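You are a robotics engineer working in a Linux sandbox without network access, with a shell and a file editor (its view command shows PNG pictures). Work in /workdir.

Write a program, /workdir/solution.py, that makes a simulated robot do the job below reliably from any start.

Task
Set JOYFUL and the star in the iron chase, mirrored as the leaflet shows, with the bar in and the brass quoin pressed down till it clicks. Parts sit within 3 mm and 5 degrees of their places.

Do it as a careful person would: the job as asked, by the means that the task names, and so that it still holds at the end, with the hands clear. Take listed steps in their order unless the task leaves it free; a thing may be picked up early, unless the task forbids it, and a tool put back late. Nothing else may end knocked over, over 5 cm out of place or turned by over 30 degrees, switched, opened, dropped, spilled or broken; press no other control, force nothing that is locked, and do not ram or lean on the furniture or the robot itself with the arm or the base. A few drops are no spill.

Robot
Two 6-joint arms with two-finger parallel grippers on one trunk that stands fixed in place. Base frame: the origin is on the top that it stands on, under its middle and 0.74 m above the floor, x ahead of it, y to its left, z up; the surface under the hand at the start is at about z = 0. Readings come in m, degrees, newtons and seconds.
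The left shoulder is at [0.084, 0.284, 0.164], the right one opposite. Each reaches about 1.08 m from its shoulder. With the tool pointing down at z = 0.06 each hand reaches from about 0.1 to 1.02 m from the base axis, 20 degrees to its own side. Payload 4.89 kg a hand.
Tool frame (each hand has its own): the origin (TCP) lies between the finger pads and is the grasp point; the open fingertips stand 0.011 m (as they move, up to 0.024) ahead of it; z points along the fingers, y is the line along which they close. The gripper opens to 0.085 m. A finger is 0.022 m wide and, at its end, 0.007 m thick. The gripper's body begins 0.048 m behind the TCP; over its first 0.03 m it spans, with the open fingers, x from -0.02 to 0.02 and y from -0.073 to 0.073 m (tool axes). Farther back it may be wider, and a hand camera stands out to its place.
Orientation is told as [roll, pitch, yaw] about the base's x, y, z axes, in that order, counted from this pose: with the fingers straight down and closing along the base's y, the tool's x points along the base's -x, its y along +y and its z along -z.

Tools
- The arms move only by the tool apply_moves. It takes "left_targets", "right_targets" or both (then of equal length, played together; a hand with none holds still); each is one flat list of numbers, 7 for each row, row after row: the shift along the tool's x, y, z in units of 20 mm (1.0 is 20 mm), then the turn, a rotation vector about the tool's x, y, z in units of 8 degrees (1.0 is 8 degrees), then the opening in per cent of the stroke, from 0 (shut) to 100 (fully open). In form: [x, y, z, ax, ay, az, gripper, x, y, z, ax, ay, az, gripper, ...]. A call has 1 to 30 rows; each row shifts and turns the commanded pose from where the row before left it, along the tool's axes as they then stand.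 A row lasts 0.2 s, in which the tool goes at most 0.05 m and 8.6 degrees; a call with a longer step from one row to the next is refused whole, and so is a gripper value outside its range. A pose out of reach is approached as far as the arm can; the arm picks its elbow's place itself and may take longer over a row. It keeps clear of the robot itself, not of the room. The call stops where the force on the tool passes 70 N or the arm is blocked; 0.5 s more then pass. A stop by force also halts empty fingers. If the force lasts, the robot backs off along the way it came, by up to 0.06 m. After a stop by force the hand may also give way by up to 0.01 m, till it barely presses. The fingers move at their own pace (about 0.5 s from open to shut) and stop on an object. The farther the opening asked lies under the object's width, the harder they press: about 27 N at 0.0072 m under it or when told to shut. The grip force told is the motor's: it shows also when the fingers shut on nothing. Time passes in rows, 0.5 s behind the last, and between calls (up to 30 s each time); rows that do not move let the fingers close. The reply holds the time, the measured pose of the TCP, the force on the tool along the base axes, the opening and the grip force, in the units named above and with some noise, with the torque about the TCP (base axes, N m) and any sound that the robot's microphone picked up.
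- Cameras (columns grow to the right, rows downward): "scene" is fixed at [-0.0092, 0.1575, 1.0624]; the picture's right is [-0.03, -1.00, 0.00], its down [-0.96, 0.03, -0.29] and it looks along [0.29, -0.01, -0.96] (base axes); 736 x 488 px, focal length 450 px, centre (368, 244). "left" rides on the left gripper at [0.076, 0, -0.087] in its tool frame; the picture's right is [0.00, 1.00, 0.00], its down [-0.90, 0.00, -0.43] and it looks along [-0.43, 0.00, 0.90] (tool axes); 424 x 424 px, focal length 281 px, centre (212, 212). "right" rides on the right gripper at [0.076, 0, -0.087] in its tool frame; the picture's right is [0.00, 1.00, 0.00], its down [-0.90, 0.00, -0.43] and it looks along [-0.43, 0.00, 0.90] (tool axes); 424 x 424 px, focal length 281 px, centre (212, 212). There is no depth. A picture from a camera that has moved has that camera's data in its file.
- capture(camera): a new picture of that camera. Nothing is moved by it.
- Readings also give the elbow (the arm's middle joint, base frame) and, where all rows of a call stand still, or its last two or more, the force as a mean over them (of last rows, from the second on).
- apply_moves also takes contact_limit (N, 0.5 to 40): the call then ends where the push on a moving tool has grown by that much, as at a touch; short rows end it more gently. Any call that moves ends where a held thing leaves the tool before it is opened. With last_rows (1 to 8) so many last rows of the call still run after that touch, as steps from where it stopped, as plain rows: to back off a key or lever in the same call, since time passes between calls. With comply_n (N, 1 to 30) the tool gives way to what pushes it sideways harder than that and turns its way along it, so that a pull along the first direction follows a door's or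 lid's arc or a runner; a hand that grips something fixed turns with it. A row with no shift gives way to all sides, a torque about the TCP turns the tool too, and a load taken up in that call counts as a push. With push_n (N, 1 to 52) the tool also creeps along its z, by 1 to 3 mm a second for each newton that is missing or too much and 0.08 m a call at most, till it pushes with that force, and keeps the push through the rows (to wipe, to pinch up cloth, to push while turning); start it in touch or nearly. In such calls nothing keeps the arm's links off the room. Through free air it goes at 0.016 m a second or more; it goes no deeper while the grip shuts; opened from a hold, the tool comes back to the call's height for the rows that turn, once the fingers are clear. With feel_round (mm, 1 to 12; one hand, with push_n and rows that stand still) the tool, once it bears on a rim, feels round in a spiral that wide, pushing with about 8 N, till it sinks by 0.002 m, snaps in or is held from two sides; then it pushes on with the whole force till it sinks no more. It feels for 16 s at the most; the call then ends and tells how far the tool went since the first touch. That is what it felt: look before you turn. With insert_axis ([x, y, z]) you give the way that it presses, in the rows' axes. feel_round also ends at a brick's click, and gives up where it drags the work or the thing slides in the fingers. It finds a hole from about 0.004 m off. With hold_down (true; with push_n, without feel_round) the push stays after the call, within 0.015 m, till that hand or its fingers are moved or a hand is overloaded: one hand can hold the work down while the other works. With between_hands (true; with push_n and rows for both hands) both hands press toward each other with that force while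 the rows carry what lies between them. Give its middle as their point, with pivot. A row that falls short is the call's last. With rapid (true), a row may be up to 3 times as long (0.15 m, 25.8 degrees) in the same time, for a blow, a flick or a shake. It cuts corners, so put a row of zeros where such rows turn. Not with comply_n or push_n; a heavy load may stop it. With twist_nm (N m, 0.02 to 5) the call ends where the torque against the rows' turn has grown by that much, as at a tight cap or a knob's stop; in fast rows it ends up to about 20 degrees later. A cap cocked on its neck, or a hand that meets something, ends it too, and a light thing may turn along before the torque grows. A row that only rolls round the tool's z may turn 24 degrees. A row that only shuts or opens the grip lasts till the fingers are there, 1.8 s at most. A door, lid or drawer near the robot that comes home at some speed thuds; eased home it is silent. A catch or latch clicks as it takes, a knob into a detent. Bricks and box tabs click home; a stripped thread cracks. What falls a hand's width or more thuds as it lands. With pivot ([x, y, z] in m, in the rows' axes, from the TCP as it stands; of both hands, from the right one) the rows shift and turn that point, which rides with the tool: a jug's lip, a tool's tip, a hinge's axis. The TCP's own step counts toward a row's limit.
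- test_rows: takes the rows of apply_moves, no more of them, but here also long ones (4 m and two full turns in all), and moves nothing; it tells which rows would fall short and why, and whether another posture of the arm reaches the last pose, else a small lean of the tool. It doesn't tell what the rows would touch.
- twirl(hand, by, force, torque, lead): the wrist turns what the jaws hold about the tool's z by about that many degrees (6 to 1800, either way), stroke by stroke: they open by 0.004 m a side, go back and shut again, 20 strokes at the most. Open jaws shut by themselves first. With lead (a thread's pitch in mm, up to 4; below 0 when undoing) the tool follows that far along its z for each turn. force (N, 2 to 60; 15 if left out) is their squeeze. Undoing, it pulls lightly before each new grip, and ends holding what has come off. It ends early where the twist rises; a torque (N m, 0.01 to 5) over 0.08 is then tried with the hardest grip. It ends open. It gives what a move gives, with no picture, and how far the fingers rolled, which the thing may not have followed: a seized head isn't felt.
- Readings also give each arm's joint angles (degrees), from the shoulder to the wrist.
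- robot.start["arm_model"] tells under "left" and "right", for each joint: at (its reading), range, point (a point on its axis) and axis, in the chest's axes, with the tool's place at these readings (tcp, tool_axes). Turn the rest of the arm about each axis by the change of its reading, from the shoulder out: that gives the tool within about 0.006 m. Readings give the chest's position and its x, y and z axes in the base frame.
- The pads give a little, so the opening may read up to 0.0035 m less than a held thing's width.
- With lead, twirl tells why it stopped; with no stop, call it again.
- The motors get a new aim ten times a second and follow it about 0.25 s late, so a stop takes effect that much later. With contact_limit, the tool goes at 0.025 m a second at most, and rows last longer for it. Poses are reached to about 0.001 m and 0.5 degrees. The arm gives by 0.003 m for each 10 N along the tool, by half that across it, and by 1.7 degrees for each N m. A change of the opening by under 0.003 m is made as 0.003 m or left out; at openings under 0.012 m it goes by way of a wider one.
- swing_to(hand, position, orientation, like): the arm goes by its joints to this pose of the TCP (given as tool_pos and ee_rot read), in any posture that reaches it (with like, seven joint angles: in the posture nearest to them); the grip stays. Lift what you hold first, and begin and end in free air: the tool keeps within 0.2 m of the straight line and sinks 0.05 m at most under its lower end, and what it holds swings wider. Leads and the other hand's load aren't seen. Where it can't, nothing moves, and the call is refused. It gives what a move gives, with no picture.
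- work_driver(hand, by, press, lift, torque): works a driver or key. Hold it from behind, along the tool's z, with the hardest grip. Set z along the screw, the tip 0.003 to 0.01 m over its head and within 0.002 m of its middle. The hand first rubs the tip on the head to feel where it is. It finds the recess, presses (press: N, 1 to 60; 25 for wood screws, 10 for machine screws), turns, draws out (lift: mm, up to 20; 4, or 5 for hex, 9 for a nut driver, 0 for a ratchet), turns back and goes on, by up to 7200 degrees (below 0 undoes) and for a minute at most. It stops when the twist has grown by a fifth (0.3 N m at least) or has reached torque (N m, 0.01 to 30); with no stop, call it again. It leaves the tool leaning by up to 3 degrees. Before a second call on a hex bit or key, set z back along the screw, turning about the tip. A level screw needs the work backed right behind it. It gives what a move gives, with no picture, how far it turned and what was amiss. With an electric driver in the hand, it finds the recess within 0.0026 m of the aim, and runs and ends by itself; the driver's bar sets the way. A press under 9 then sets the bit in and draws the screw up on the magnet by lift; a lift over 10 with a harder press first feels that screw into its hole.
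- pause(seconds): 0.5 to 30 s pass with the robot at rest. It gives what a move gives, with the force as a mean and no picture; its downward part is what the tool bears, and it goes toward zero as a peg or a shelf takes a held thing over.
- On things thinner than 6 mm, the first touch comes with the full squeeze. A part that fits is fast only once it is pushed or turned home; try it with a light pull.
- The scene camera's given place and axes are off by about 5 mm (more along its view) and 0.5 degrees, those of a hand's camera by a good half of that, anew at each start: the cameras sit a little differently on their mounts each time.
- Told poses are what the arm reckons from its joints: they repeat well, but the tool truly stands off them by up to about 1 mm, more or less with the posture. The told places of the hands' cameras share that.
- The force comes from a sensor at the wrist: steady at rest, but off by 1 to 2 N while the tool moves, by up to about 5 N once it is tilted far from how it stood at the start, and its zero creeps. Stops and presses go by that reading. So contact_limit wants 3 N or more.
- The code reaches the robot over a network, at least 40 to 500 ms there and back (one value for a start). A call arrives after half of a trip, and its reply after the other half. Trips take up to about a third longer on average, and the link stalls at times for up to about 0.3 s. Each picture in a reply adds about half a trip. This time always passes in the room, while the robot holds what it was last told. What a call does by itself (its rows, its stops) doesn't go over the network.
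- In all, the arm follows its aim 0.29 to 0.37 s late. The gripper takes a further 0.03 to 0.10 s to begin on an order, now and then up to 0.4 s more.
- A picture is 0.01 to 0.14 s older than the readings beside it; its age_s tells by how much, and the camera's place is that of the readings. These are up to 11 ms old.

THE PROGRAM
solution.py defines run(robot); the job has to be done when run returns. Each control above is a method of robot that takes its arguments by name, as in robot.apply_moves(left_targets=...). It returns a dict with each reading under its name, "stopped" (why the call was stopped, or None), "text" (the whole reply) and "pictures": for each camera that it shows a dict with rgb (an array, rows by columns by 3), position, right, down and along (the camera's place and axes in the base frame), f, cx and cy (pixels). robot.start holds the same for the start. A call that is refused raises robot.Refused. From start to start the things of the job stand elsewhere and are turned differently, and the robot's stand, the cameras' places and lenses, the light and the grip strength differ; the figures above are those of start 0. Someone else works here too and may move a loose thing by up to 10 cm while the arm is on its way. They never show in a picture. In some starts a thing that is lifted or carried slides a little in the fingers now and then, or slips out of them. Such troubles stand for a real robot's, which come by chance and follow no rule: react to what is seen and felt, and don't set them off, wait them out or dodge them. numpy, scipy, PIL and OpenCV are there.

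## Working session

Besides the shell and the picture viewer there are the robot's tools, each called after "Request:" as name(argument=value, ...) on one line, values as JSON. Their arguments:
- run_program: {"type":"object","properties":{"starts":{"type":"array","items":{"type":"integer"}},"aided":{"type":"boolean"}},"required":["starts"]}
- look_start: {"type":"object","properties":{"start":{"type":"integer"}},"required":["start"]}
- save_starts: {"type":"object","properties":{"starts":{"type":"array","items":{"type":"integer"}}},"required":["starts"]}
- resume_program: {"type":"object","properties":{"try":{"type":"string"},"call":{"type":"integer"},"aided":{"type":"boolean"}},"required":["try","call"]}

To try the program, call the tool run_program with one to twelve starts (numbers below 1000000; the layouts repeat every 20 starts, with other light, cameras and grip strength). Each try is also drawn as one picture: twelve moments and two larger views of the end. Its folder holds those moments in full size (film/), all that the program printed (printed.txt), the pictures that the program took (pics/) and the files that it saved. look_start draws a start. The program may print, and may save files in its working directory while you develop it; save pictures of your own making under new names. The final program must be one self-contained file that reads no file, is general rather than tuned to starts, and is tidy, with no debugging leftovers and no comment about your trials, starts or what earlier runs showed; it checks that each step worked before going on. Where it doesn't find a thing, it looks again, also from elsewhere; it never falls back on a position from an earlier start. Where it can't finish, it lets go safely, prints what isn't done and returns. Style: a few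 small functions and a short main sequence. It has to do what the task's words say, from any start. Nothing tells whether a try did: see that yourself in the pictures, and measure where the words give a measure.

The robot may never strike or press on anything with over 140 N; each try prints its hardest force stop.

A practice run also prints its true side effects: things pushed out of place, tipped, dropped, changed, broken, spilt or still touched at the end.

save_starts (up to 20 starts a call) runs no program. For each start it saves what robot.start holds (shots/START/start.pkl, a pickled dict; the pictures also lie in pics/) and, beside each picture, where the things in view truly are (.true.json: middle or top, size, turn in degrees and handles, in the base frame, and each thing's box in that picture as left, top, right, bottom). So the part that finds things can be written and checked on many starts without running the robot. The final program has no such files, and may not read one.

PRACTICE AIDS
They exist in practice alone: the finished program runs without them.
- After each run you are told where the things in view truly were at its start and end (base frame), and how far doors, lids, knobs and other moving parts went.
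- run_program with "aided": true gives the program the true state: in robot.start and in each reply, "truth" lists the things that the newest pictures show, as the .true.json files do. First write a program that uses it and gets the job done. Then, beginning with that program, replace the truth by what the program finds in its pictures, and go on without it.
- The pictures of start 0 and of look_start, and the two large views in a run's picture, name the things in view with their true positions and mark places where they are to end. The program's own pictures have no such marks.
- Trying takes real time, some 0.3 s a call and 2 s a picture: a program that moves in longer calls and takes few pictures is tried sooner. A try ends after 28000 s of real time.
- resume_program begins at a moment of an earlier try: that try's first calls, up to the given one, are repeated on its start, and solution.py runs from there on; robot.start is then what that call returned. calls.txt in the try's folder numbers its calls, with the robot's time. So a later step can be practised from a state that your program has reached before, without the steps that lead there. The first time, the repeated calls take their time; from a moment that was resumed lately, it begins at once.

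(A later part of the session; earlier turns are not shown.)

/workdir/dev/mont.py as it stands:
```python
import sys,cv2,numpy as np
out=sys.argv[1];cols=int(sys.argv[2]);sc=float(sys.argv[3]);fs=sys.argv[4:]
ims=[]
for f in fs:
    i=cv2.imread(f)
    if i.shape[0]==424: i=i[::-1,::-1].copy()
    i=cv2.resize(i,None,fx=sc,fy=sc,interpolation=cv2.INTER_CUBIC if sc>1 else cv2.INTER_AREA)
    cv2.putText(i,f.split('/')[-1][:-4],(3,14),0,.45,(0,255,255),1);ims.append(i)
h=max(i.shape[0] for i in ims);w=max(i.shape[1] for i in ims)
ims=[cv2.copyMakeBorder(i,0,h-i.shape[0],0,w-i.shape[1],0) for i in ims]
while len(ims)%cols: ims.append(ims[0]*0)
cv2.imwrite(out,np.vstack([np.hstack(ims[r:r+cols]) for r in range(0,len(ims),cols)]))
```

Request:
run_program(starts=[5,16], aided=true)

```text
start 5: the program ran to its end; ended at 169 s after 149 calls; force stops 0; side effects: none; picture: runs/004_start5/film.png
truly, at the start (base frame, m): letter j block middle [0.397, 0.162, 0.02], turned -135.0 degrees; letter o block middle [0.221, -0.246, 0.02], turned 83.0 degrees; letter y block middle [0.256, 0.149, 0.02], turned 147.0 degrees; letter f block middle [0.302, -0.241, 0.02], turned 125.0 degrees; letter u block middle [0.365, 0.23, 0.02], turned -9.0 degrees; letter l block middle [0.346, -0.099, 0.02], turned -30.0 degrees; star block middle [0.345, 0.062, 0.02], turned 96.0 degrees; spacing bar middle [0.403, -0.025, 0.017], turned -90.0 degrees; brass quoin middle [0.351, -0.025, 0.019], turned -90.0 degrees; greeting in type leaflet middle [0.579, 0.043, 0.133], turned -90.0 degrees; envelope pack middle [0.62, 0.465, 0.01], turned -83.0 degrees; letterpress board middle [0.315, -0.025, 0.004], turned -90.0 degrees; iron chase middle [0.265, -0.025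, 0.017], turned -90.0 degrees
truly, at the end (base frame, m): letter j block middle [0.397, 0.162, 0.02], turned -135.0 degrees; letter y block middle [0.256, 0.149, 0.02], turned 147.0 degrees; letter f block middle [0.302, -0.241, 0.02], turned 125.0 degrees; letter u block middle [0.365, 0.23, 0.02], turned -9.0 degrees; letter l block middle [0.346, -0.099, 0.02], turned -30.0 degrees; star block middle [0.345, 0.062, 0.02], turned 96.0 degrees; spacing bar middle [0.403, -0.025, 0.017], turned -90.0 degrees; brass quoin middle [0.351, -0.025, 0.019], turned -90.0 degrees; jute twine middle [0.63, -0.455, 0.037], turned 90.0 degrees; envelope pack middle [0.62, 0.465, 0.01], turned -83.0 degrees
1014] -> [ 0.2596 -0.0253  0.1009] [0.0, 0.1, -0.1] F [0.2, 0.8, 0.1] gap 0.0851 0.1 None t 137.8
left go [ 0.265  -0.0191  0.1014] -> [ 0.2645 -0.0195  0.1008] [0.2, 0.2, -89.7] F [-0.3, -0.1, -0.2] gap 0.0851 0.0 None t 141.2
left go [ 0.265  -0.0191  0.1014] -> [ 0.2655 -0.0188  0.1017] [0.2, 0.2, -90.1] F [-0.3, 0.6, -0.2] gap 0.0851 0.1 None t 142.1
left go [ 0.265  -0.0553  0.096 ] -> [ 0.265  -0.0557  0.0965] [0.0, 24.9, -90.0] F [-1.5, 1.7, 0.8] gap 0.0851 0.0 None t 143.9
left go [ 0.265  -0.0553  0.096 ] -> [ 0.2648 -0.0554  0.0954] [-0.1, 24.8, -90.0] F [-1.4, 1.9, 0.8] gap 0.0851 0.0 None t 144.9
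left go [ 0.2444 -0.025   0.2071] -> [ 0.2446 -0.0248  0.2074] [0.1, 10.1, -0.2] F [-0.6, 0.2, -0.5] gap 0.0851 0.0 None t 148.3
left go [ 0.2444 -0.025   0.2071] -> [ 0.2447 -0.0251  0.2074] [0.1, 10.2, 0.4] F [0.0, 0.2, -0.2] gap 0.0851 0.0 None t 149.2
left go [ 0.265 -0.025  0.08 ] -> [ 0.2658 -0.025   0.08  ] [0.1, 0.2, -0.1] F [0.5, 0.6, 0.0] gap 0.0851 0.1 None t 151.0
left go [ 0.2658 -0.025   0.08  ] -> [ 0.2655 -0.025   0.0801] [0.0, 0.0, -0.1] F [0.2, 0.8, 0.1] gap 0.0851 0.0 None t 152.0
left go [ 0.2655 -0.025   0.0801] -> [ 0.2655 -0.025   0.0801] [0.0, 0.0, -0.1] F [0.2, 1.0, 0.0] gap 0.0851 0.0 None t 152.9
left go [ 0.2655 -0.025   0.0801] -> [ 0.2655 -0.025   0.0801] [0.0, 0.0, -0.1] F [0.2, 0.7, -0.1] gap 0.0511 0.0 None t 154.3
left go [ 0.2655 -0.025   0.0801] -> [ 0.2655 -0.025   0.0801] [0.0, 0.0, -0.1] F [0.2, 0.8, -0.3] gap 0.0511 0.0 None t 155.3
left go [ 0.2655 -0.025   0.0801] -> [ 0.2655 -0.025   0.0801] [0.0, 0.0, -0.1] F [0.1, 1.1, -0.3] gap 0.0365 0.1 None t 156.7
left go [ 0.2655 -0.025   0.0801] -> [ 0.2655 -0.025   0.0801] [0.0, 0.0, -0.1] F [0.1, 0.9, -0.1] gap 0.0365 0.0 None t 157.7
left go [ 0.2655 -0.025   0.0801] -> [ 0.2655 -0.025   0.0801] [0.0, 0.0, -0.1] F [0.1, 0.8, -0.1] gap 0.0173 0.1 None t 159.1
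left go [ 0.2655 -0.025   0.0801] -> [ 0.2655 -0.025   0.0801] [0.0, 0.0, -0.1] F [0.2, 0.9, 0.0] gap 0.0173 0.0 None t 160.1
left go [ 0.2655 -0.025   0.0801] -> [ 0.2655 -0.025   0.0801] [0.0, 0.0, -0.1] F [0.1, 0.9, 0.1] gap 0.0 24.8 None t 161.5
left go [ 0.2655 -0.025   0.0801] -> [ 0.2655 -0.025   0.0801] [0.0, 0.0, -0.1] F [0.0, 1.1, -0.2] gap 0.0 24.5 None t 162.4
left go [ 0.295 -0.025  0.35 ] -> [ 0.2935 -0.0247  0.3505] [-0.3, -0.1, -0.1] F [0.0, 0.8, -0.9] gap 0.0851 0.1 None t 164.8
left go [0.42 0.5  0.37] -> [0.4207 0.5002 0.372 ] [-0.4, -0.1, -0.1] F [0.3, 0.2, -0.5] gap 0.0851 0.0 None t 168.4

start 16: the program ran to its end; ended at 154 s after 149 calls; force stops 0; side effects: none; picture: runs/004_start16/film.png
truly, at the start (base frame, m): letter j block middle [0.342, 0.174, 0.02], turned 179.0 degrees; letter o block middle [0.25, -0.267, 0.02], turned -85.0 degrees; letter y block middle [0.205, 0.125, 0.02], turned 168.0 degrees; letter f block middle [0.432, -0.204, 0.02], turned -28.0 degrees; letter u block middle [0.221, 0.203, 0.02], turned -41.0 degrees; letter l block middle [0.303, -0.164, 0.02], turned -94.0 degrees; star block middle [0.355, 0.096, 0.02], turned 46.0 degrees; spacing bar middle [0.403, -0.025, 0.017], turned -90.0 degrees; brass quoin middle [0.351, -0.025, 0.019], turned -90.0 degrees; envelope pack middle [0.62, 0.465, 0.01], turned -83.0 degrees; greeting in type leaflet middle [0.576, 0.048, 0.133], turned -93.0 degrees; letterpress board middle [0.315, -0.025, 0.004], turned -90.0 degrees; iron chase middle [0.265, -0.025, 0.017], turned -90.0 degrees
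truly, at the end (base frame, m): letter j block middle [0.342, 0.174, 0.02], turned 179.0 degrees; letter o block middle [0.25, -0.267, 0.02], turned -85.0 degrees; letter y block middle [0.205, 0.125, 0.02], turned 168.0 degrees; letter f block middle [0.432, -0.204, 0.02], turned -28.0 degrees; letter u block middle [0.221, 0.203, 0.02], turned -41.0 degrees; letter l block middle [0.331, -0.232, 0.02], turned -99.0 degrees; star block middle [0.355, 0.096, 0.02], turned 46.0 degrees; spacing bar middle [0.403, -0.025, 0.017], turned -90.0 degrees; brass quoin middle [0.351, -0.025, 0.019], turned -90.0 degrees; jute twine middle [0.63, -0.455, 0.037], turned 90.0 degrees; envelope pack middle [0.62, 0.465, 0.01], turned -83.0 degrees
 -> [ 0.2592 -0.0262  0.1008] [0.1, 0.2, -0.1] F [0.2, 0.4, 0.9] gap 0.0853 0.0 None t 125.9
left go [ 0.265  -0.0191  0.1014] -> [ 0.2644 -0.018   0.1012] [0.1, 0.0, -89.7] F [0.0, -0.7, 0.9] gap 0.0853 0.1 None t 129.1
left go [ 0.265  -0.0191  0.1014] -> [ 0.2649 -0.0191  0.1009] [0.1, 0.0, -90.1] F [0.1, -0.3, 1.0] gap 0.0853 0.0 None t 130.0
left go [ 0.265  -0.0553  0.096 ] -> [ 0.2648 -0.0554  0.0963] [0.2, 24.9, -90.0] F [-0.1, 1.2, 1.4] gap 0.0853 0.1 None t 131.6
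left go [ 0.265  -0.0553  0.096 ] -> [ 0.2648 -0.0553  0.0961] [-0.4, 25.0, -90.3] F [0.4, 1.4, 1.8] gap 0.0853 0.1 None t 132.5
left go [ 0.2444 -0.025   0.2071] -> [ 0.2445 -0.0255  0.2065] [0.1, 10.0, 0.2] F [0.1, -0.1, -0.1] gap 0.0853 0.2 None t 135.7
left go [ 0.2444 -0.025   0.2071] -> [ 0.2446 -0.0254  0.2077] [0.1, 10.0, 0.1] F [0.3, 0.2, -0.1] gap 0.0853 0.1 None t 136.6
left go [ 0.265 -0.025  0.08 ] -> [ 0.2647 -0.0247  0.0802] [-0.1, -0.1, 0.0] F [0.6, 0.0, 1.2] gap 0.0853 0.0 None t 138.2
left go [ 0.2647 -0.0247  0.0802] -> [ 0.2647 -0.0247  0.0799] [-0.2, -0.2, 0.0] F [0.4, 0.1, 1.3] gap 0.0853 0.0 None t 139.1
left go [ 0.2647 -0.0247  0.0799] -> [ 0.2647 -0.0247  0.0799] [-0.2, -0.1, 0.0] F [0.5, -0.4, 1.4] gap 0.0853 0.0 None t 140.0
left go [ 0.2647 -0.0247  0.0799] -> [ 0.2647 -0.0247  0.0798] [-0.2, -0.1, 0.0] F [0.5, -0.3, 1.4] gap 0.0512 0.0 None t 141.4
left go [ 0.2647 -0.0247  0.0798] -> [ 0.2647 -0.0247  0.0799] [-0.2, -0.1, 0.0] F [0.6, -0.2, 1.2] gap 0.0512 0.1 None t 142.3
left go [ 0.2647 -0.0247  0.0799] -> [ 0.2647 -0.0247  0.0798] [-0.2, -0.1, 0.0] F [0.4, -0.3, 1.3] gap 0.0364 0.1 None t 143.5
left go [ 0.2647 -0.0247  0.0798] -> [ 0.2647 -0.0247  0.0798] [-0.2, -0.1, 0.0] F [0.3, -0.2, 1.4] gap 0.0364 0.0 None t 144.4
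left go [ 0.2647 -0.0247  0.0798] -> [ 0.2647 -0.0247  0.0798] [-0.2, -0.1, 0.0] F [0.6, 0.0, 1.5] gap 0.0172 0.1 None t 145.5
left go [ 0.2647 -0.0247  0.0798] -> [ 0.2647 -0.0247  0.0798] [-0.2, -0.1, 0.0] F [0.4, -0.2, 1.5] gap 0.0172 0.1 None t 146.4
left go [ 0.2647 -0.0247  0.0798] -> [ 0.2647 -0.0247  0.0798] [-0.2, -0.1, 0.0] F [0.6, -0.2, 1.3] gap 0.0 28.9 None t 147.6
left go [ 0.2647 -0.0247  0.0798] -> [ 0.2647 -0.0247  0.0798] [-0.2, -0.1, 0.0] F [0.5, -0.2, 1.4] gap 0.0 29.1 None t 148.5
left go [ 0.295 -0.025  0.35 ] -> [ 0.2956 -0.0257  0.3507] [0.1, 0.1, 0.0] F [-0.1, -0.2, -0.1] gap 0.0853 0.1 None t 150.7
left go [0.42 0.5  0.37] -> [0.4198 0.5004 0.3689] [0.0, 0.2, 0.0] F [-0.1, -0.4, 0.9] gap 0.0853 0.1 None t 154.2
```

```bash
cd /workdir; P=runs/004_start5/pics; ls $P/*.png | wc -l; python3 dev/mont.py tmp/a.png 6 0.7 $(ls $P/*_right.png | tail -n +2 | head -30); cat $P/0[0-2][0-9]_right.json | head -c 1200
```

```text
47
{"position": [0.4705, -0.1224, 0.4159], "right": [0.001, 1.0, 0.0008], "down": [0.9029, -0.0013, 0.43], "along": [0.43, 0.0001, -0.9029], "f": 280.9, "cx": 212.0, "cy": 212.0, "age_s": 0.035}{"position": [0.2974, -0.0793, 0.442], "right": [-0.0005, 1.0, 0.0018], "down": [1.0, 0.0005, 0.0077], "along": [0.0077, 0.0018, -1.0], "f": 280.9, "cx": 212.0, "cy": 212.0, "age_s": 0.041}{"position": [0.2621, -0.0257, 0.2071], "right": [-0.0029, 1.0, 0.0029], "down": [0.9999, 0.0029, 0.0089], "along": [0.0089, 0.003, -1.0], "f": 280.9, "cx": 212.0, "cy": 212.0, "age_s": 0.041}{"position": [0.1819, -0.0251, 0.1873], "right": [-0.0017, 1.0, 0.0005], "down": [0.9025, 0.0014, 0.4306], "along": [0.4306, 0.0012, -0.9025], "f": 280.9, "cx": 212.0, "cy": 212.0, "age_s": 0.028}{"position": [0.2641, -0.1067, 0.1893], "right": [-1.0, -0.0005, 0.0009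], "down": [-0.0, 0.9054, 0.4246], "along": [-0.001, 0.4246, -0.9054], "f": 280.9, "cx": 212.0, "cy": 212.0, "age_s": 0.041}{"position": [0.2637, -0.0268, 0.207], "right": [-1.0, 0.0014, 0.0], "down": [0.0014, 0.9999, 0.0124], "along": [0.0, 0.0124, -0.9999], "f": 280.9, "cx": 212.0, "cy": 212.0, "age_s": 0.038}{"position": [0.182, -0.0248, 0.1877], "right": 
```

View /workdir/tmp/a.png

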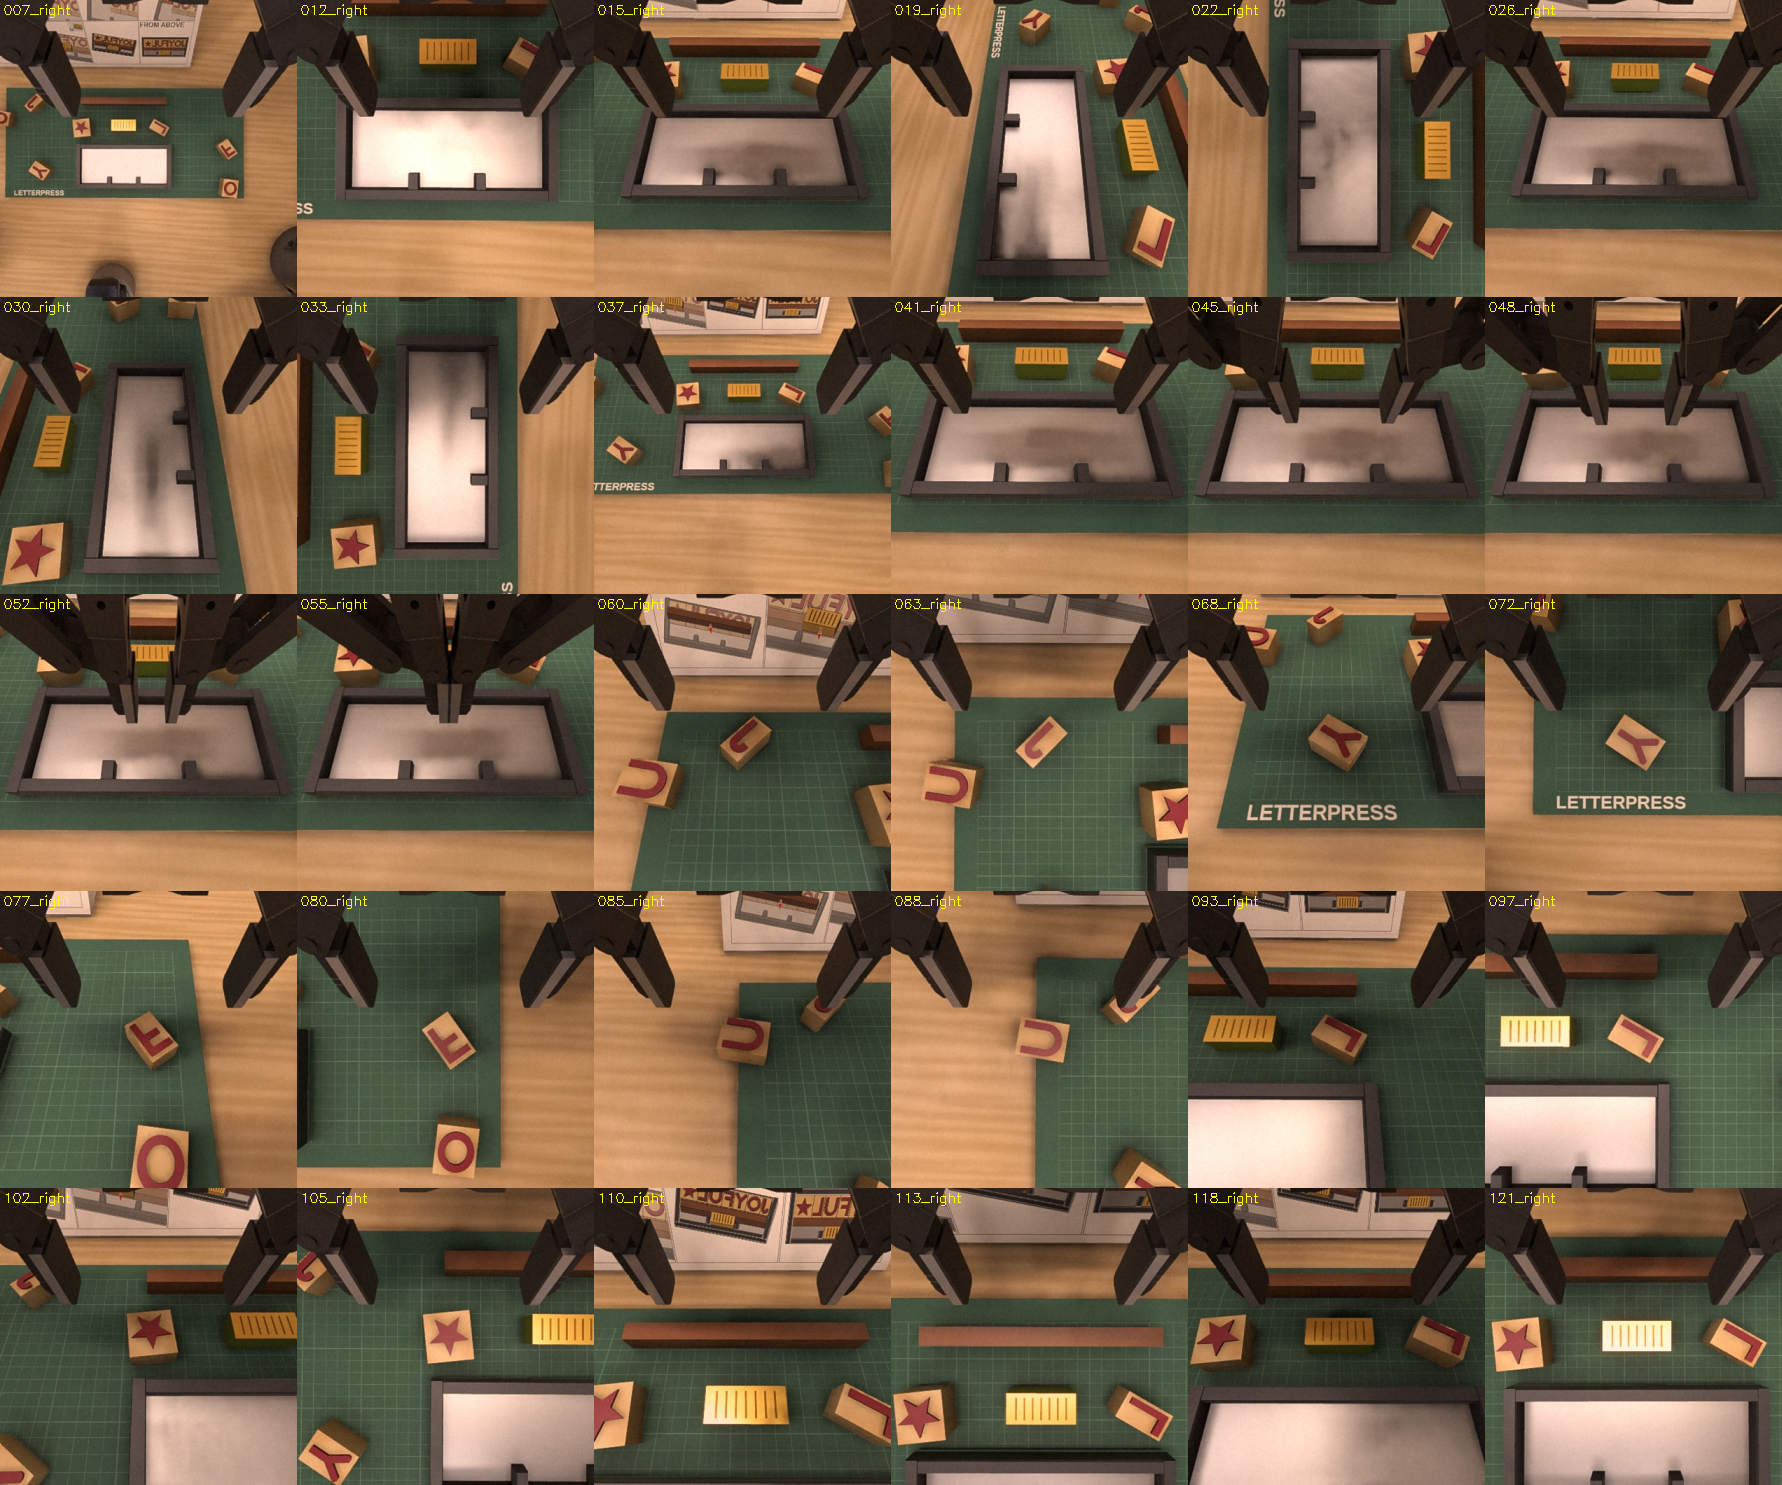

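```bash
cd /workdir; cat > dev/meas.py <<'EOF'
import numpy as np,cv2,json,glob
from scipy.spatial.transform import Rotation as Rot
from scipy.ndimage import map_coordinates
from scipy.optimize import least_squares
def load(f):
    j=json.load(open(f[:-4]+'.json'));im=cv2.imread(f)[:,:,::-1].astype(np.float32)
    R=np.array([j['right'],j['down'],j['along']]).T;u,s,vt=np.linalg.svd(R)
    return dict(im=im,R=u@vt,t=np.array(j['position']),f=j['f'],c=np.array([j['cx'],j['cy']])-.5,name=f)
def cam(v,d):
    return v['R']@Rot.from_rotvec(d[3:6]).as_matrix(),v['t']+v['R']@d[:3]
def proj(v,d,P,k=0,fs=1):
    R,t=cam(v,d);q=(P-t)@R;x=q[:,:2]/q[:,2:];x=x*(1+k*(x**2).sum(1,keepdims=True))
    return x*v['f']*fs+v['c']
def search(v,uv,n,rad,sign=None):
    s=np.arange(-rad-1,rad+1.01,.25);tg=np.c_[-n[:,1],n[:,0]]
    pts=uv[:,None,None]+s[None,:,None,None]*n[:,None,None]+np.array([-1.5,-.5,.5,1.5])[None,None,:,None]*tg[:,None,None]
    pr=np.stack([map_coordinates(v['im'][:,:,c],[pts[...,1],pts[...,0]],order=1,mode='nearest').mean(2) for c in range(3)],-1)
    from scipy.ndimage import gaussian_filter1d
    g=gaussian_filter1d(pr,2.4,axis=1,order=1)*4
    m=np.linalg.norm(g,axis=2)
    if sign is not None: m=m*((g.sum(2)*sign[:,None]>0)|(sign[:,None]==0))
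    m=m[:,3:-3];s=s[3:-3]
    i=m[:,1:-1].argmax(1)+1;r=np.arange(len(m));a,b,c=m[r,i-1],m[r,i],m[r,i+1]
    ok=(b>a)&(b>c)&(b>4)
    return s[i]+.25*.5*(a-c)/np.minimum(a-2*b+c,-1e-6),b,ok
def fingermask(v,uv):
    u=np.abs(uv[:,0]-212)
    return (uv[:,1]>250)&(u>85)|(uv[:,1]>410)|(uv.min(1)<5)|(uv.max(1)>418)
EOF
cat > dev/m1.py <<'EOF'
import sys;sys.path.insert(0,'dev')
from meas import *
run=sys.argv[1];side=sys.argv[2];c=np.array([.265,-.025,0])
fs=sorted(glob.glob(f'{run}/pics/*_{side}.png'));fs=fs[2:11] if side=='right' else fs[1:10]
V=[load(f) for f in fs]
names='ox oy ix iy zt zf lx ly0 ly1 lz k fs'.split()
x0=np.r_[np.zeros(6),.0465,.1005,.0365,.0905,.025,.010,-.024,.026,.034,.020,0,1]
def model(x):
    ox,oy,ix,iy,zt,zf,lx,ly0,ly1,lz=x[6:16];P=[];D=[];K=[];N=[]
    def seg(a,b,k,n,nrm):
        a=np.array(a);b=np.array(b)
        for t in np.linspace(.08,.92,n): P.append(a+t*(b-a)+c);D.append((b-a)/np.linalg.norm(b-a));K.append(k);N.append(nrm)
    for s in(-1,1):
        seg([s*ox,-oy,zt],[s*ox,oy,zt],0,30,[s,0,0]);seg([-ox,s*oy,zt],[ox,s*oy,zt],0,15,[0,s,0])
        seg([s*ix,-iy,zt],[s*ix,iy,zt],1,30,[-s,0,0]);seg([-ix,s*iy,zt],[ix,s*iy,zt],1,15,[0,-s,0])
        seg([s*ix,-iy,zf],[s*ix,iy,zf],2,30,[-s,0,0]);seg([-ix,s*iy,zf],[ix,s*iy,zf],2,15,[0,-s,0])
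        seg([s*ox,-oy,.008],[s*ox,oy,.008],3,30,[s,0,0]);seg([-ox,s*oy,.008],[ox,s*oy,.008],3,15,[0,s,0])
        seg([lx,s*ly0,lz],[lx,s*ly1,lz],4,5,[1,0,0]);seg([lx,s*ly0,lz],[-ix+.005,s*ly0,lz],4,5,[0,-s,0]);seg([lx,s*ly1,lz],[-ix+.005,s*ly1,lz],4,5,[0,s,0])
    return map(np.array,(P,D,K,N))
x=x0.copy()
for it,rad in enumerate([9,6,4,3,2,2,1.5,1.5]):
    P,D,K,N=model(x);obs=[]
    for v in V:
        R,t=cam(v,x);face=((t-P)*N).sum(1)/np.linalg.norm(t-P,axis=1)
        uv=proj(v,x,P,x[16],x[17]);d=proj(v,x,P+D*1e-4,x[16],x[17])-uv;d/=np.linalg.norm(d,axis=1)[:,None];n=np.c_[-d[:,1],d[:,0]]
        n*=np.sign(((proj(v,x,P+N*1e-4,x[16],x[17])-uv)*n).sum(1))[:,None]
        vis=np.where(K==2,face>.1,np.where(K==3,face>.1,face<-.03))&~fingermask(v,uv)
        vis&=~((K<3)&(K>0)&(N[:,0]>0)&(np.abs(np.abs(P[:,1]-c[1])-.03)<.009))
        if it<3: vis&=(K==1)|(K==2)
        off,m,ok=search(v,uv,n,rad,np.where((K==0)|(K==3),0,1));ok&=vis
        obs.append((ok,uv+off[:,None]*n,n))
    free=list(range(6)) if it<2 else [0,1,2,3,4,5,6,7,8,9,11] if it<3 else [i for i in range(18) if i not in (10,)]
    if len(sys.argv)>3: free=[i for i in free if i<16]
    def res(y):
        z=x.copy();z[free]=y;P=next(iter(model(z)))
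        return np.concatenate([((proj(v,z,P,z[16],z[17])-q)*n).sum(1)[ok] for v,(ok,q,n) in zip(V,obs)])
    s=least_squares(res,x[free],loss='soft_l1',f_scale=.3,x_scale=1e-3);x[free]=s.x
print('cam',np.round(x[:3]*1e3,2),np.round(np.degrees(x[3:6]),2),{n:round(a*1e3,2) for n,a in zip(names,x[6:])},'med',np.median(abs(s.fun)).round(3),len(s.fun))
P,D,K,N=model(x);ims=[]
for v,(ok,q,n) in zip(V,obs):
    uv=proj(v,x,P,x[16],x[17]);r=((uv-q)*n).sum(1)
    print(v['name'][-14:],[round(float(np.median(abs(r[ok&(K==k)]))),2) if (ok&(K==k)).any() else None for k in range(5)])
    im=cv2.resize(v['im'][:,:,::-1],None,fx=2,fy=2,interpolation=cv2.INTER_CUBIC).clip(0,255).astype(np.uint8).copy()
    for p in uv[ok]: cv2.circle(im,tuple(np.int32((p+.5)*2*8-4)),8,(0,255,0),-1,cv2.LINE_AA,3)
    ims.append(im)
cv2.imwrite('tmp/a.png',np.hstack([ims[2],ims[8]]))
EOF
python3 dev/m1.py runs/004_start5 right; python3 dev/m1.py runs/004_start5 left | head -1;python3 dev/m1.py runs/004_start16 left | head -1; python3 dev/m1.py runs/004_start16 right | head -1; for s in 5 16; do for h in left right; do python3 dev/m1.py runs/004_start$s $h 1 | head -1; done; done
```

```text
cam [2.31 1.92 4.86] [ 0.09 -0.09 -0.18] {'ox': np.float64(17.34), 'oy': np.float64(148.94), 'ix': np.float64(37.4), 'iy': np.float64(92.75), 'zt': np.float64(25.0), 'zf': np.float64(12.9), 'lx': np.float64(-22.92), 'ly0': np.float64(26.16), 'ly1': np.float64(35.78), 'lz': np.float64(24.51), 'k': np.float64(1.35), 'fs': np.float64(983.74)} med 0.377 961
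/012_right.png [0.42, None, 0.39, None, 0.28]
/015_right.png [0.42, 0.53, 0.14, 0.3, 0.1]
/019_right.png [0.57, None, 0.72, None, 0.08]
/022_right.png [0.66, None, 1.03, None, 1.1]
/026_right.png [0.95, 0.3, 0.07, 0.3, 0.13]
/030_right.png [0.26, None, 0.89, None, 0.11]
/033_right.png [0.24, None, 0.44, None, 0.59]
/037_right.png [0.88, 0.42, 0.16, 1.38, 0.26]
/041_right.png [0.87, 0.2, 0.22, 0.92, 0.2]
cam [-3.36  2.1   4.44] [ 0.68 -0.07 -0.07] {'ox': np.float64(46.15), 'oy': np.float64(87.48), 'ix': np.float64(36.64), 'iy': np.float64(93.6), 'zt': np.float64(25.0), 'zf': np.float64(12.99), 'lx': np.float64(-63.66), 'ly0': np.float64(114.11), 'ly1': np.float64(37.74), 'lz': np.float64(14.55), 'k': np.float64(-90.23), 'fs': np.float64(943.95)} med 0.394 1203
cam [2.45 1.61 3.53] [ 0.47 -0.04  0.05] {'ox': np.float64(52.4), 'oy': np.float64(87.36), 'ix': np.float64(38.44), 'iy': np.float64(95.82), 'zt': np.float64(25.0), 'zf': np.float64(16.88), 'lx': np.float64(-23.86), 'ly0': np.float64(27.45), 'ly1': np.float64(37.27), 'lz': np.float64(27.32), 'k': np.float64(19.64), 'fs': np.float64(964.49)} med 0.402 1185
cam [ 4.81  0.71 -3.78] [ 0.38 -0.94 -0.08] {'ox': np.float64(30.04), 'oy': np.float64(157.12), 'ix': np.float64(38.66), 'iy': np.float64(96.35), 'zt': np.float64(25.0), 'zf': np.float64(12.76), 'lx': np.float64(-21.51), 'ly0': np.float64(21.13), 'ly1': np.float64(39.52), 'lz': np.float64(9.59), 'k': np.float64(-31.78), 'fs': np.float64(947.94)} med 0.53 845
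cam [-1.99  1.72 -3.02] [ 0.52 -0.27 -0.1 ] {'ox': np.float64(44.8), 'oy': np.float64(83.9), 'ix': np.float64(36.13), 'iy': np.float64(89.95), 'zt': np.float64(25.0), 'zf': np.float64(12.53), 'lx': np.float64(-994061883.85), 'ly0': np.float64(-228362.41), 'ly1': np.float64(88529.69), 'lz': np.float64(-444945.9), 'k': np.float64(0.0), 'fs': np.float64(1000.0)} med 0.433 1156
cam [2.31 1.82 4.9 ] [ 0.06 -0.1  -0.17] {'ox': np.float64(17.02), 'oy': np.float64(145.91), 'ix': np.float64(36.93), 'iy': np.float64(91.39), 'zt': np.float64(25.0), 'zf': np.float64(12.64), 'lx': np.float64(-22.57), 'ly0': np.float64(25.73), 'ly1': np.float64(35.27), 'lz': np.float64(24.26), 'k': np.float64(0.0), 'fs': np.float64(1000.0)} med 0.345 961
cam [2.32 0.28 9.59] [ 0.23 -0.02  0.03] {'ox': np.float64(46.45), 'oy': np.float64(81.74), 'ix': np.float64(36.88), 'iy': np.float64(91.38), 'zt': np.float64(25.0), 'zf': np.float64(14.04), 'lx': np.float64(-22.59), 'ly0': np.float64(25.87), 'ly1': np.float64(35.2), 'lz': np.float64(25.16), 'k': np.float64(0.0), 'fs': np.float64(1000.0)} med 0.364 1392
cam [ 4.99  1.89 -8.79] [ 0.63 -0.98  0.02] {'ox': np.float64(29.38), 'oy': np.float64(149.9), 'ix': np.float64(37.52), 'iy': np.float64(92.84), 'zt': np.float64(25.0), 'zf': np.float64(12.79), 'lx': np.float64(-20.83), 'ly0': np.float64(20.37), 'ly1': np.float64(38.57), 'lz': np.float64(9.34), 'k': np.float64(0.0), 'fs': np.float64(1000.0)} med 0.461 867
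```

View /workdir/tmp/a.png

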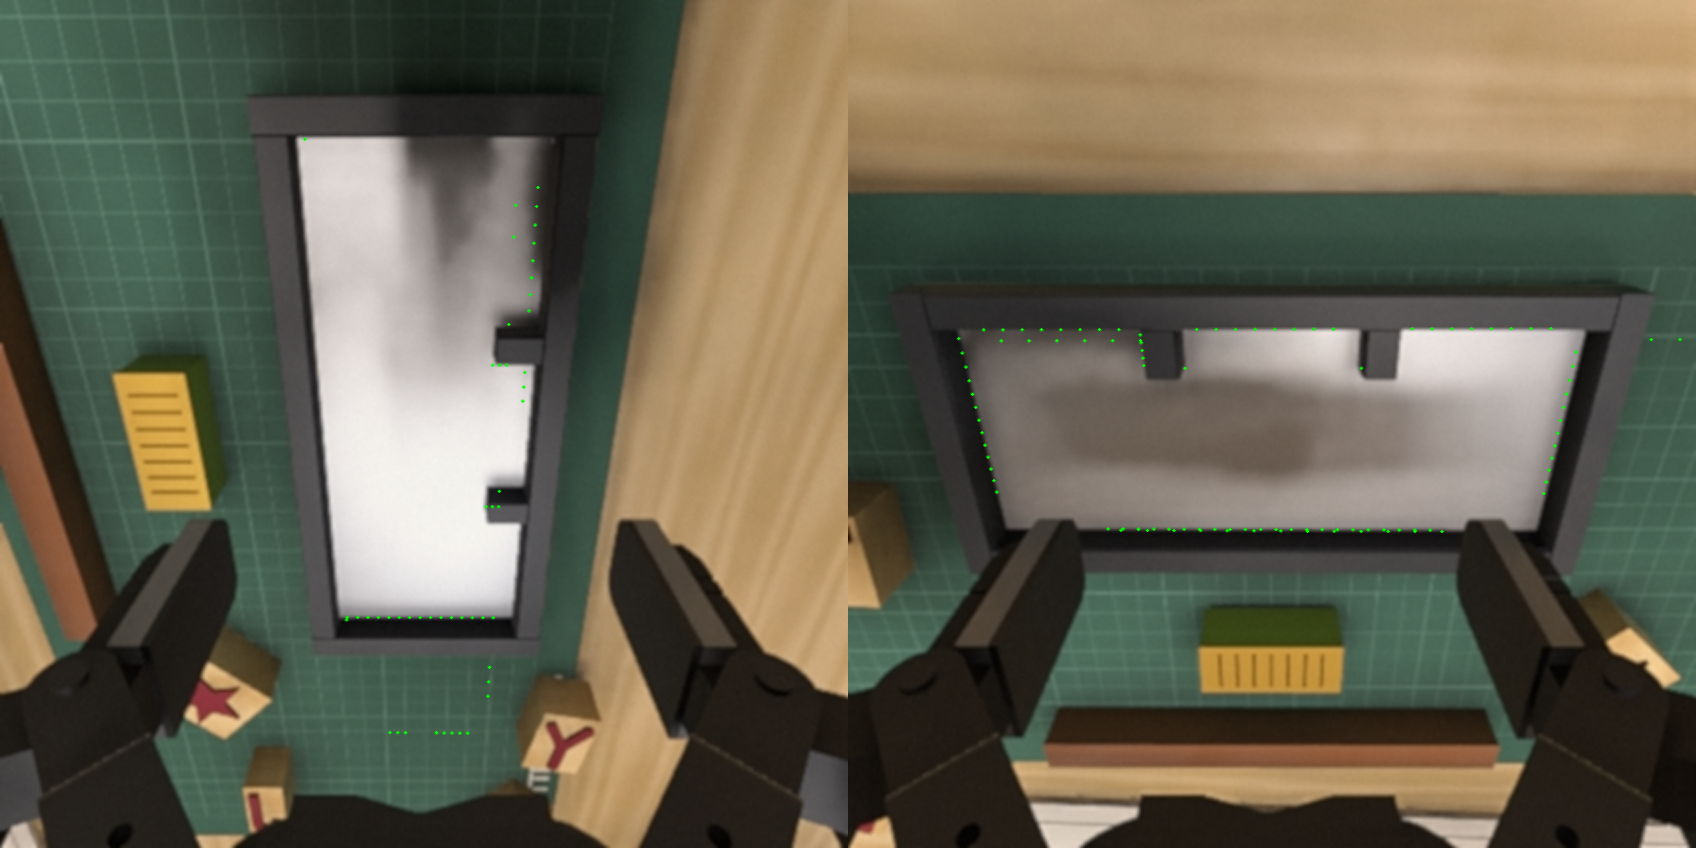

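```bash
cd /workdir; cat > dev/m2.py <<'EOF'
import sys;sys.path.insert(0,'dev')
from meas import *
run=sys.argv[1];side=sys.argv[2];c=np.array([.265,-.025,0])
fs=sorted(glob.glob(f'{run}/pics/*_{side}.png'));fs=fs[2:11] if side=='right' else fs[1:10]
V=[load(f) for f in fs];nv=len(V)
names='ox oy ix iy zt zf lx ly0 ly1 lz k fs'.split()
x0=np.r_[np.zeros(6),.0465,.1005,.0367,.091,.025,.012,-.0228,.026,.035,.024,0,1,np.zeros(6*nv)]
def model(x):
    ox,oy,ix,iy,zt,zf,lx,ly0,ly1,lz=x[6:16];P=[];D=[];K=[];N=[]
    def seg(a,b,k,n,nrm):
        a=np.array(a);b=np.array(b);t=np.linspace(.08,.92,n)[:,None]
        P.append(a+t*(b-a)+c);D.append(0*t+(b-a)/np.linalg.norm(b-a));K.append(np.full(n,k));N.append(0*t+nrm)
    for s in(-1,1):
        seg([s*ox,-oy,zt],[s*ox,oy,zt],0,30,[s,0,0]);seg([-ox,s*oy,zt],[ox,s*oy,zt],0,15,[0,s,0])
        seg([s*ix,-iy,zt],[s*ix,iy,zt],1,30,[-s,0,0]);seg([-ix,s*iy,zt],[ix,s*iy,zt],1,15,[0,-s,0])
        seg([s*ix,-iy,zf],[s*ix,iy,zf],2,30,[-s,0,0]);seg([-ix,s*iy,zf],[ix,s*iy,zf],2,15,[0,-s,0])
        seg([s*ox,-oy,.008],[s*ox,oy,.008],3,30,[s,0,0]);seg([-ox,s*oy,.008],[ox,s*oy,.008],3,15,[0,s,0])
        seg([lx,s*ly0,lz],[lx,s*ly1,lz],4,5,[1,0,0]);seg([lx,s*ly0,lz],[-ix+.005,s*ly0,lz],4,5,[0,-s,0]);seg([lx,s*ly1,lz],[-ix+.005,s*ly1,lz],4,5,[0,s,0])
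        seg([lx,s*ly0,zf],[lx,s*ly1,zf],5,5,[1,0,0]);seg([lx,s*ly0,zf],[-ix+.005,s*ly0,zf],5,5,[0,-s,0]);seg([lx,s*ly1,zf],[-ix+.005,s*ly1,zf],5,5,[0,s,0])
    seg([-.07,-.2,.008],[-.07,.12,.008],6,50,[1,0,0])
    return [np.concatenate(a) for a in (P,D,K,N)]
x=x0.copy()
def dv(x,i): return x[:6]+x[18+6*i:24+6*i]
for it,rad in enumerate([12,8,5,3,3,2,2,1.5,1.5,1.5]):
    P,D,K,N=model(x);obs=[]
    for i,v in enumerate(V):
        d6=dv(x,i);R,t=cam(v,d6);face=((t-P)*N).sum(1)/np.linalg.norm(t-P,axis=1)
        pj=lambda P:proj(v,d6,P,x[16],x[17])
        uv=pj(P);d=pj(P+D*1e-4)-uv;d/=np.linalg.norm(d,axis=1)[:,None];n=np.c_[-d[:,1],d[:,0]]
        n*=np.sign(((pj(P+N*1e-4)-uv)*n).sum(1))[:,None]
        vis=np.where(np.isin(K,(2,3,5)),face>.1,(face<-.03)|(K==6)|((K==1)&(face>.25)&(it>5)))&~fingermask(v,uv)
        vis&=~((K<3)&(K>0)&(N[:,0]>0)&(np.abs(np.abs(P[:,1]-c[1])-.03)<.009))
        if it<4: vis&=(K==1)|(K==2)
        if it<6: vis&=K!=6
        off,m,ok=search(v,uv,n,rad,np.where((K==0)|(K==3)|(K==6)|((K==1)&(face>0)),0,1));ok&=vis
        obs.append((ok,uv+off[:,None]*n,n))
    free=list(range(6))+(list(range(18,len(x))) if it>2 else [])+([6,8,9,11,12,13,14,15] if it>4 else [])+([16] if it>6 and len(sys.argv)>3 else [])
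    def res(y):
        z=x.copy();z[free]=y;P=model(z)[0]
        return np.concatenate([((proj(v,dv(z,i),P,z[16],z[17])-q)*n).sum(1)[ok] for i,(v,(ok,q,n)) in enumerate(zip(V,obs))]+[z[18:]*np.tile([500]*3+[100]*3,nv),(z[6:16]-x0[6:16])*200])
    s=least_squares(res,x[free],loss='soft_l1',f_scale=.3,x_scale=1e-3,max_nfev=8);x[free]=s.x
print('cam',np.round(x[:3]*1e3,2),np.round(np.degrees(x[3:6]),2),{n:round(float(a)*1e3,2) for n,a in zip(names,x[6:])},'med',np.median(abs(s.fun)).round(3),len(s.fun))
P,D,K,N=model(x);ims=[]
for i,(v,(ok,q,n)) in enumerate(zip(V,obs)):
    uv=proj(v,dv(x,i),P,x[16],x[17]);r=((uv-q)*n).sum(1)
    # apparent shift of the chase middle by this view's own error
    m=c+[0,0,.02];R,t=cam(v,dv(x,i));R2,t2=cam(v,x[:6]);sh=R2@(R.T@(m-t))+t2-m
    print(v['name'][-14:],np.round(sh*1e3,2),np.round(np.degrees(R@x[21+6*i:24+6*i]),2),[round(float(np.median((r[ok&(K==k)]))),2) if (ok&(K==k)).any() else None for k in range(7)])
    im=cv2.resize(v['im'][:,:,::-1],None,fx=2,fy=2,interpolation=cv2.INTER_CUBIC).clip(0,255).astype(np.uint8).copy()
    for p in uv[ok]: cv2.circle(im,tuple(np.int32((p+.5)*2*8-4)),8,(0,255,0),-1,cv2.LINE_AA,3)
    ims.append(im)
cv2.imwrite('tmp/a.png',np.hstack([ims[2],ims[8]]))
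EOF
python3 dev/m2.py runs/004_start5 right; python3 dev/m2.py runs/004_start5 left ;python3 dev/m2.py runs/004_start16 left 1| head -1; python3 dev/m2.py runs/004_start16 right 1
```

```text
cam [2.12 1.53 5.25] [ 0.02 -0.02 -0.21] {'ox': 45.79, 'oy': 100.5, 'ix': 36.93, 'iy': 91.44, 'zt': 25.0, 'zf': 12.14, 'lx': -22.64, 'ly0': 25.89, 'ly1': 35.23, 'lz': 24.06, 'k': 0.0, 'fs': 1000.0} med 0.186 2352
/012_right.png [-0.38  0.23  0.13] [ 0.02  0.04 -0.01] [-0.31, -0.07, -0.07, None, 0.25, 0.2, -0.12]
/015_right.png [-0.28 -0.02  0.01] [-0.01  0.09 -0.  ] [0.49, 0.15, 0.07, 0.3, -0.22, -0.17, 0.22]
/019_right.png [-0.65  0.52 -0.19] [ 0.02  0.23 -0.01] [-0.04, -0.17, 0.04, None, 0.64, 0.25, 0.0]
/022_right.png [-0.82  0.48  0.2 ] [0.12 0.23 0.03] [-0.41, -0.04, -0.3, None, 0.0, -0.02, -0.12]
/026_right.png [-0.17  0.08 -0.02] [-0.05  0.1  -0.02] [0.41, 0.15, 0.05, 0.37, -0.19, -0.14, 0.15]
/030_right.png [-0.61 -0.54 -0.24] [-0.05  0.1  -0.03] [0.04, -0.02, -0.02, None, 0.5, 0.14, -0.02]
/033_right.png [-0.31 -0.11  0.02] [-0.17  0.09 -0.  ] [-0.0, 0.07, -0.17, None, 0.01, 0.2, -0.21]
/037_right.png [-0.28  0.02 -0.11] [-0.1   0.04  0.04] [0.17, 0.06, 0.04, 0.38, -0.11, None, 0.1]
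/041_right.png [-0.13 -0.02  0.21] [0.01 0.04 0.  ] [0.46, 0.14, 0.08, 0.2, -0.1, -0.18, 0.25]
cam [-3.13  0.16 -5.7 ] [ 0.16 -0.05 -0.08] {'ox': 45.75, 'oy': 100.5, 'ix': 36.87, 'iy': 91.46, 'zt': 25.0, 'zf': 11.84, 'lx': -22.27, 'ly0': 25.84, 'ly1': 35.44, 'lz': 23.25, 'k': 0.0, 'fs': 1000.0} med 0.182 2365
s/129_left.png [-0.6   0.13  0.18] [-0.05 -0.1  -0.05] [-0.32, -0.05, -0.09, None, 0.11, 0.09, -0.09]
s/132_left.png [-0.44 -0.12  0.02] [0.07 0.23 0.02] [0.26, 0.1, 0.06, 0.4, -0.08, -0.11, 0.21]
s/136_left.png [-1.15  0.77 -0.11] [ 0.05  0.09 -0.03] [0.03, 0.01, 0.04, None, 0.46, 0.44, -0.05]
s/139_left.png [-1.39  0.25  0.22] [ 0.01  0.24 -0.05] [-0.09, 0.07, -0.22, None, 0.01, 0.09, -0.07]
s/143_left.png [-0.24 -0.07 -0.04] [-0.04  0.08 -0.03] [0.21, 0.08, 0.05, 0.32, -0.12, -0.11, 0.21]
s/146_left.png [-1.03 -1.16 -0.25] [-0.09  0.27 -0.03] [0.03, -0.29, -0.01, None, 0.32, 0.17, -0.01]
s/150_left.png [-0.62 -0.4  -0.02] [-0.09 -0.01  0.04] [-0.06, 0.2, -0.24, None, -0.18, -0.15, 0.04]
s/153_left.png [-0.36  0.13 -0.28] [-0.01 -0.06  0.04] [0.1, 0.02, -0.05, -0.63, 0.02, None, 0.29]
s/158_left.png [-0.22 -0.    0.41] [-0.05  0.29  0.01] [0.72, 0.06, 0.17, 0.55, -0.14, -0.1, 0.2]
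cam [ 2.38 -0.37 10.92] [ 0.17 -0.04  0.01] {'ox': 45.78, 'oy': 100.5, 'ix': 37.01, 'iy': 91.45, 'zt': 25.0, 'zf': 12.49, 'lx': -22.58, 'ly0': 25.94, 'ly1': 35.18, 'lz': 23.91, 'k': -1.36, 'fs': 1000.0} med 0.163 2306
cam [ 1.62 -0.44 -5.75] [ 0.02 -0.24 -0.01] {'ox': 45.79, 'oy': 100.5, 'ix': 37.04, 'iy': 91.38, 'zt': 25.0, 'zf': 12.86, 'lx': -22.63, 'ly0': 26.01, 'ly1': 35.16, 'lz': 24.17, 'k': 0.96, 'fs': 1000.0} med 0.181 2347
/012_right.png [-0.35  0.1  -0.04] [-0.04  0.07  0.03] [-0.24, 0.08, -0.03, None, 0.14, -0.01, -0.1]
/015_right.png [-0.5   0.12  0.48] [-0.02 -0.06 -0.12] [0.13, 0.1, 0.06, 0.59, -0.22, -0.07, 0.21]
/019_right.png [-2.37  0.62 -0.12] [-0.08  0.19  0.03] [-0.09, -0.25, 0.05, None, 0.35, 0.39, -0.11]
/022_right.png [-2.33  0.54 -0.36] [-0.17  0.33  0.09] [-0.14, 0.13, -0.08, None, 0.14, -0.04, -0.03]
/026_right.png [-0.73  0.16  0.54] [ 0.03 -0.11 -0.03] [0.16, 0.06, 0.04, 1.05, -0.31, -0.07, 0.2]
/029_right.png [-1.1  -1.62 -0.38] [ 0.03  0.01 -0.02] [-0.04, -0.11, -0.01, None, 0.51, 0.13, 0.0]
/033_right.png [-1.07 -1.05 -0.21] [-0.33  0.16  0.07] [-0.06, -0.02, -0.05, None, 0.04, 0.15, -0.02]
/037_right.png [-0.64 -0.08 -0.07] [-0.14  0.02 -0.03] [-0.06, -0.16, 0.21, 0.21, 0.01, None, 0.14]
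/041_right.png [-0.58  0.26  0.25] [ 0.04 -0.01  0.04] [0.13, 0.11, -0.03, 0.56, -0.07, -0.22, 0.43]
```

View /workdir/tmp/a.png

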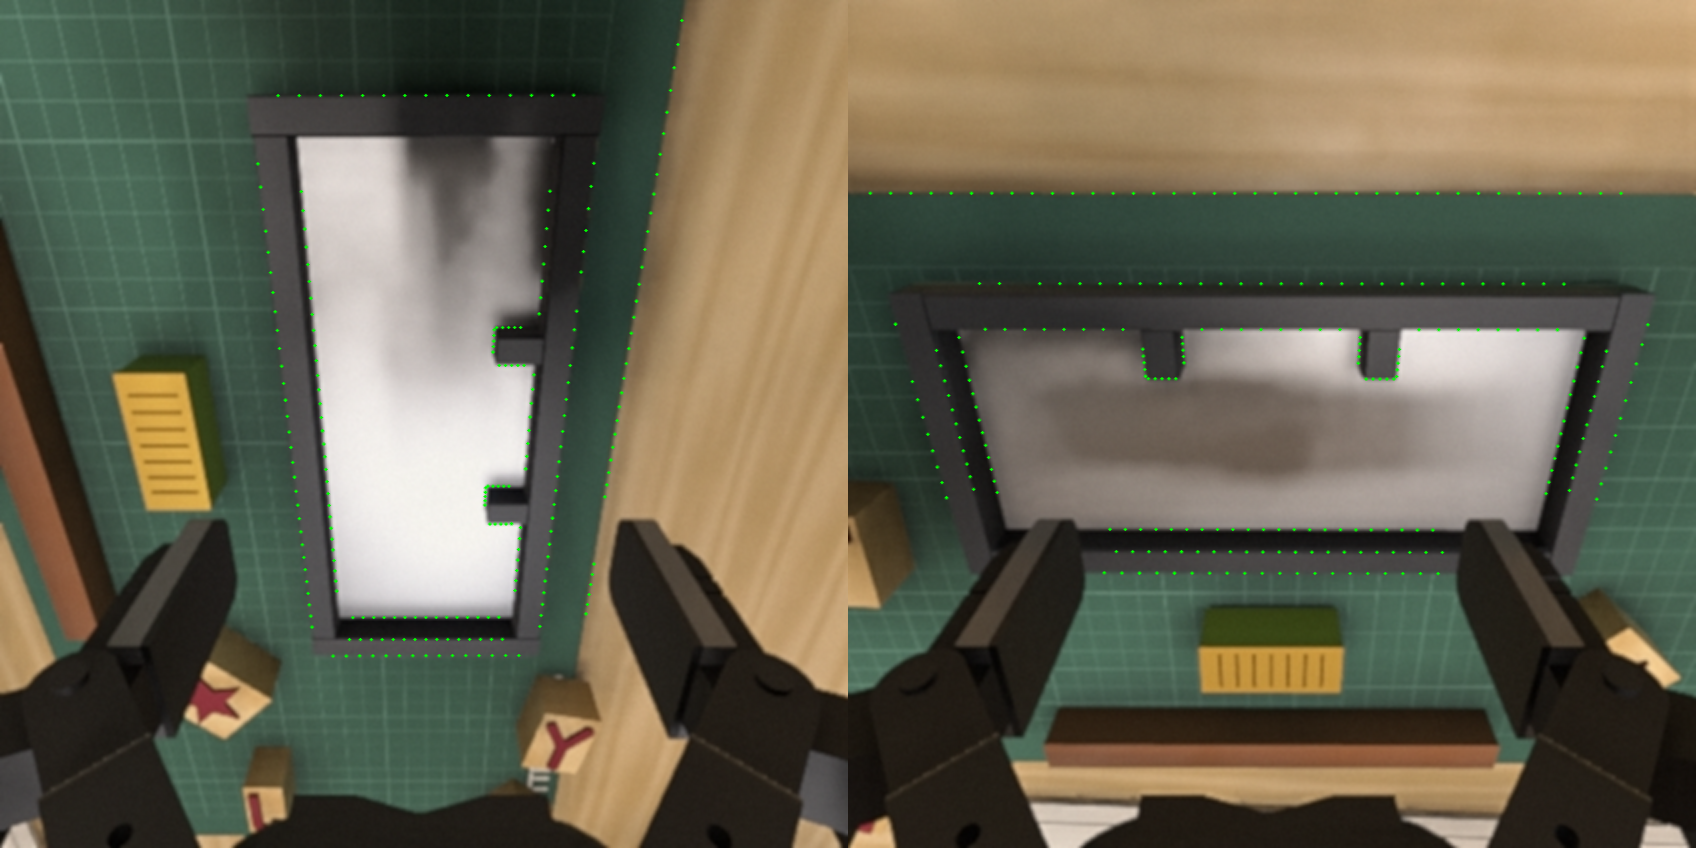

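```bash
cd /workdir; python3 - <<'EOF'
import cv2,numpy as np
P='runs/004_start5/pics/'
a=cv2.imread(P+'041_right.png')[245:345,50:150];b=cv2.imread(P+'048_right.png')[235:335,130:230];c=cv2.imread(P+'033_right.png')[245:345,50:150]
f=lambda i:cv2.resize((255*(i/255.)**.6).astype(np.uint8),None,fx=5,fy=5,interpolation=cv2.INTER_CUBIC)
cv2.imwrite('tmp/a.png',np.hstack([f(a),f(c),f(b)]))
EOF
```

```text
(no output)
```

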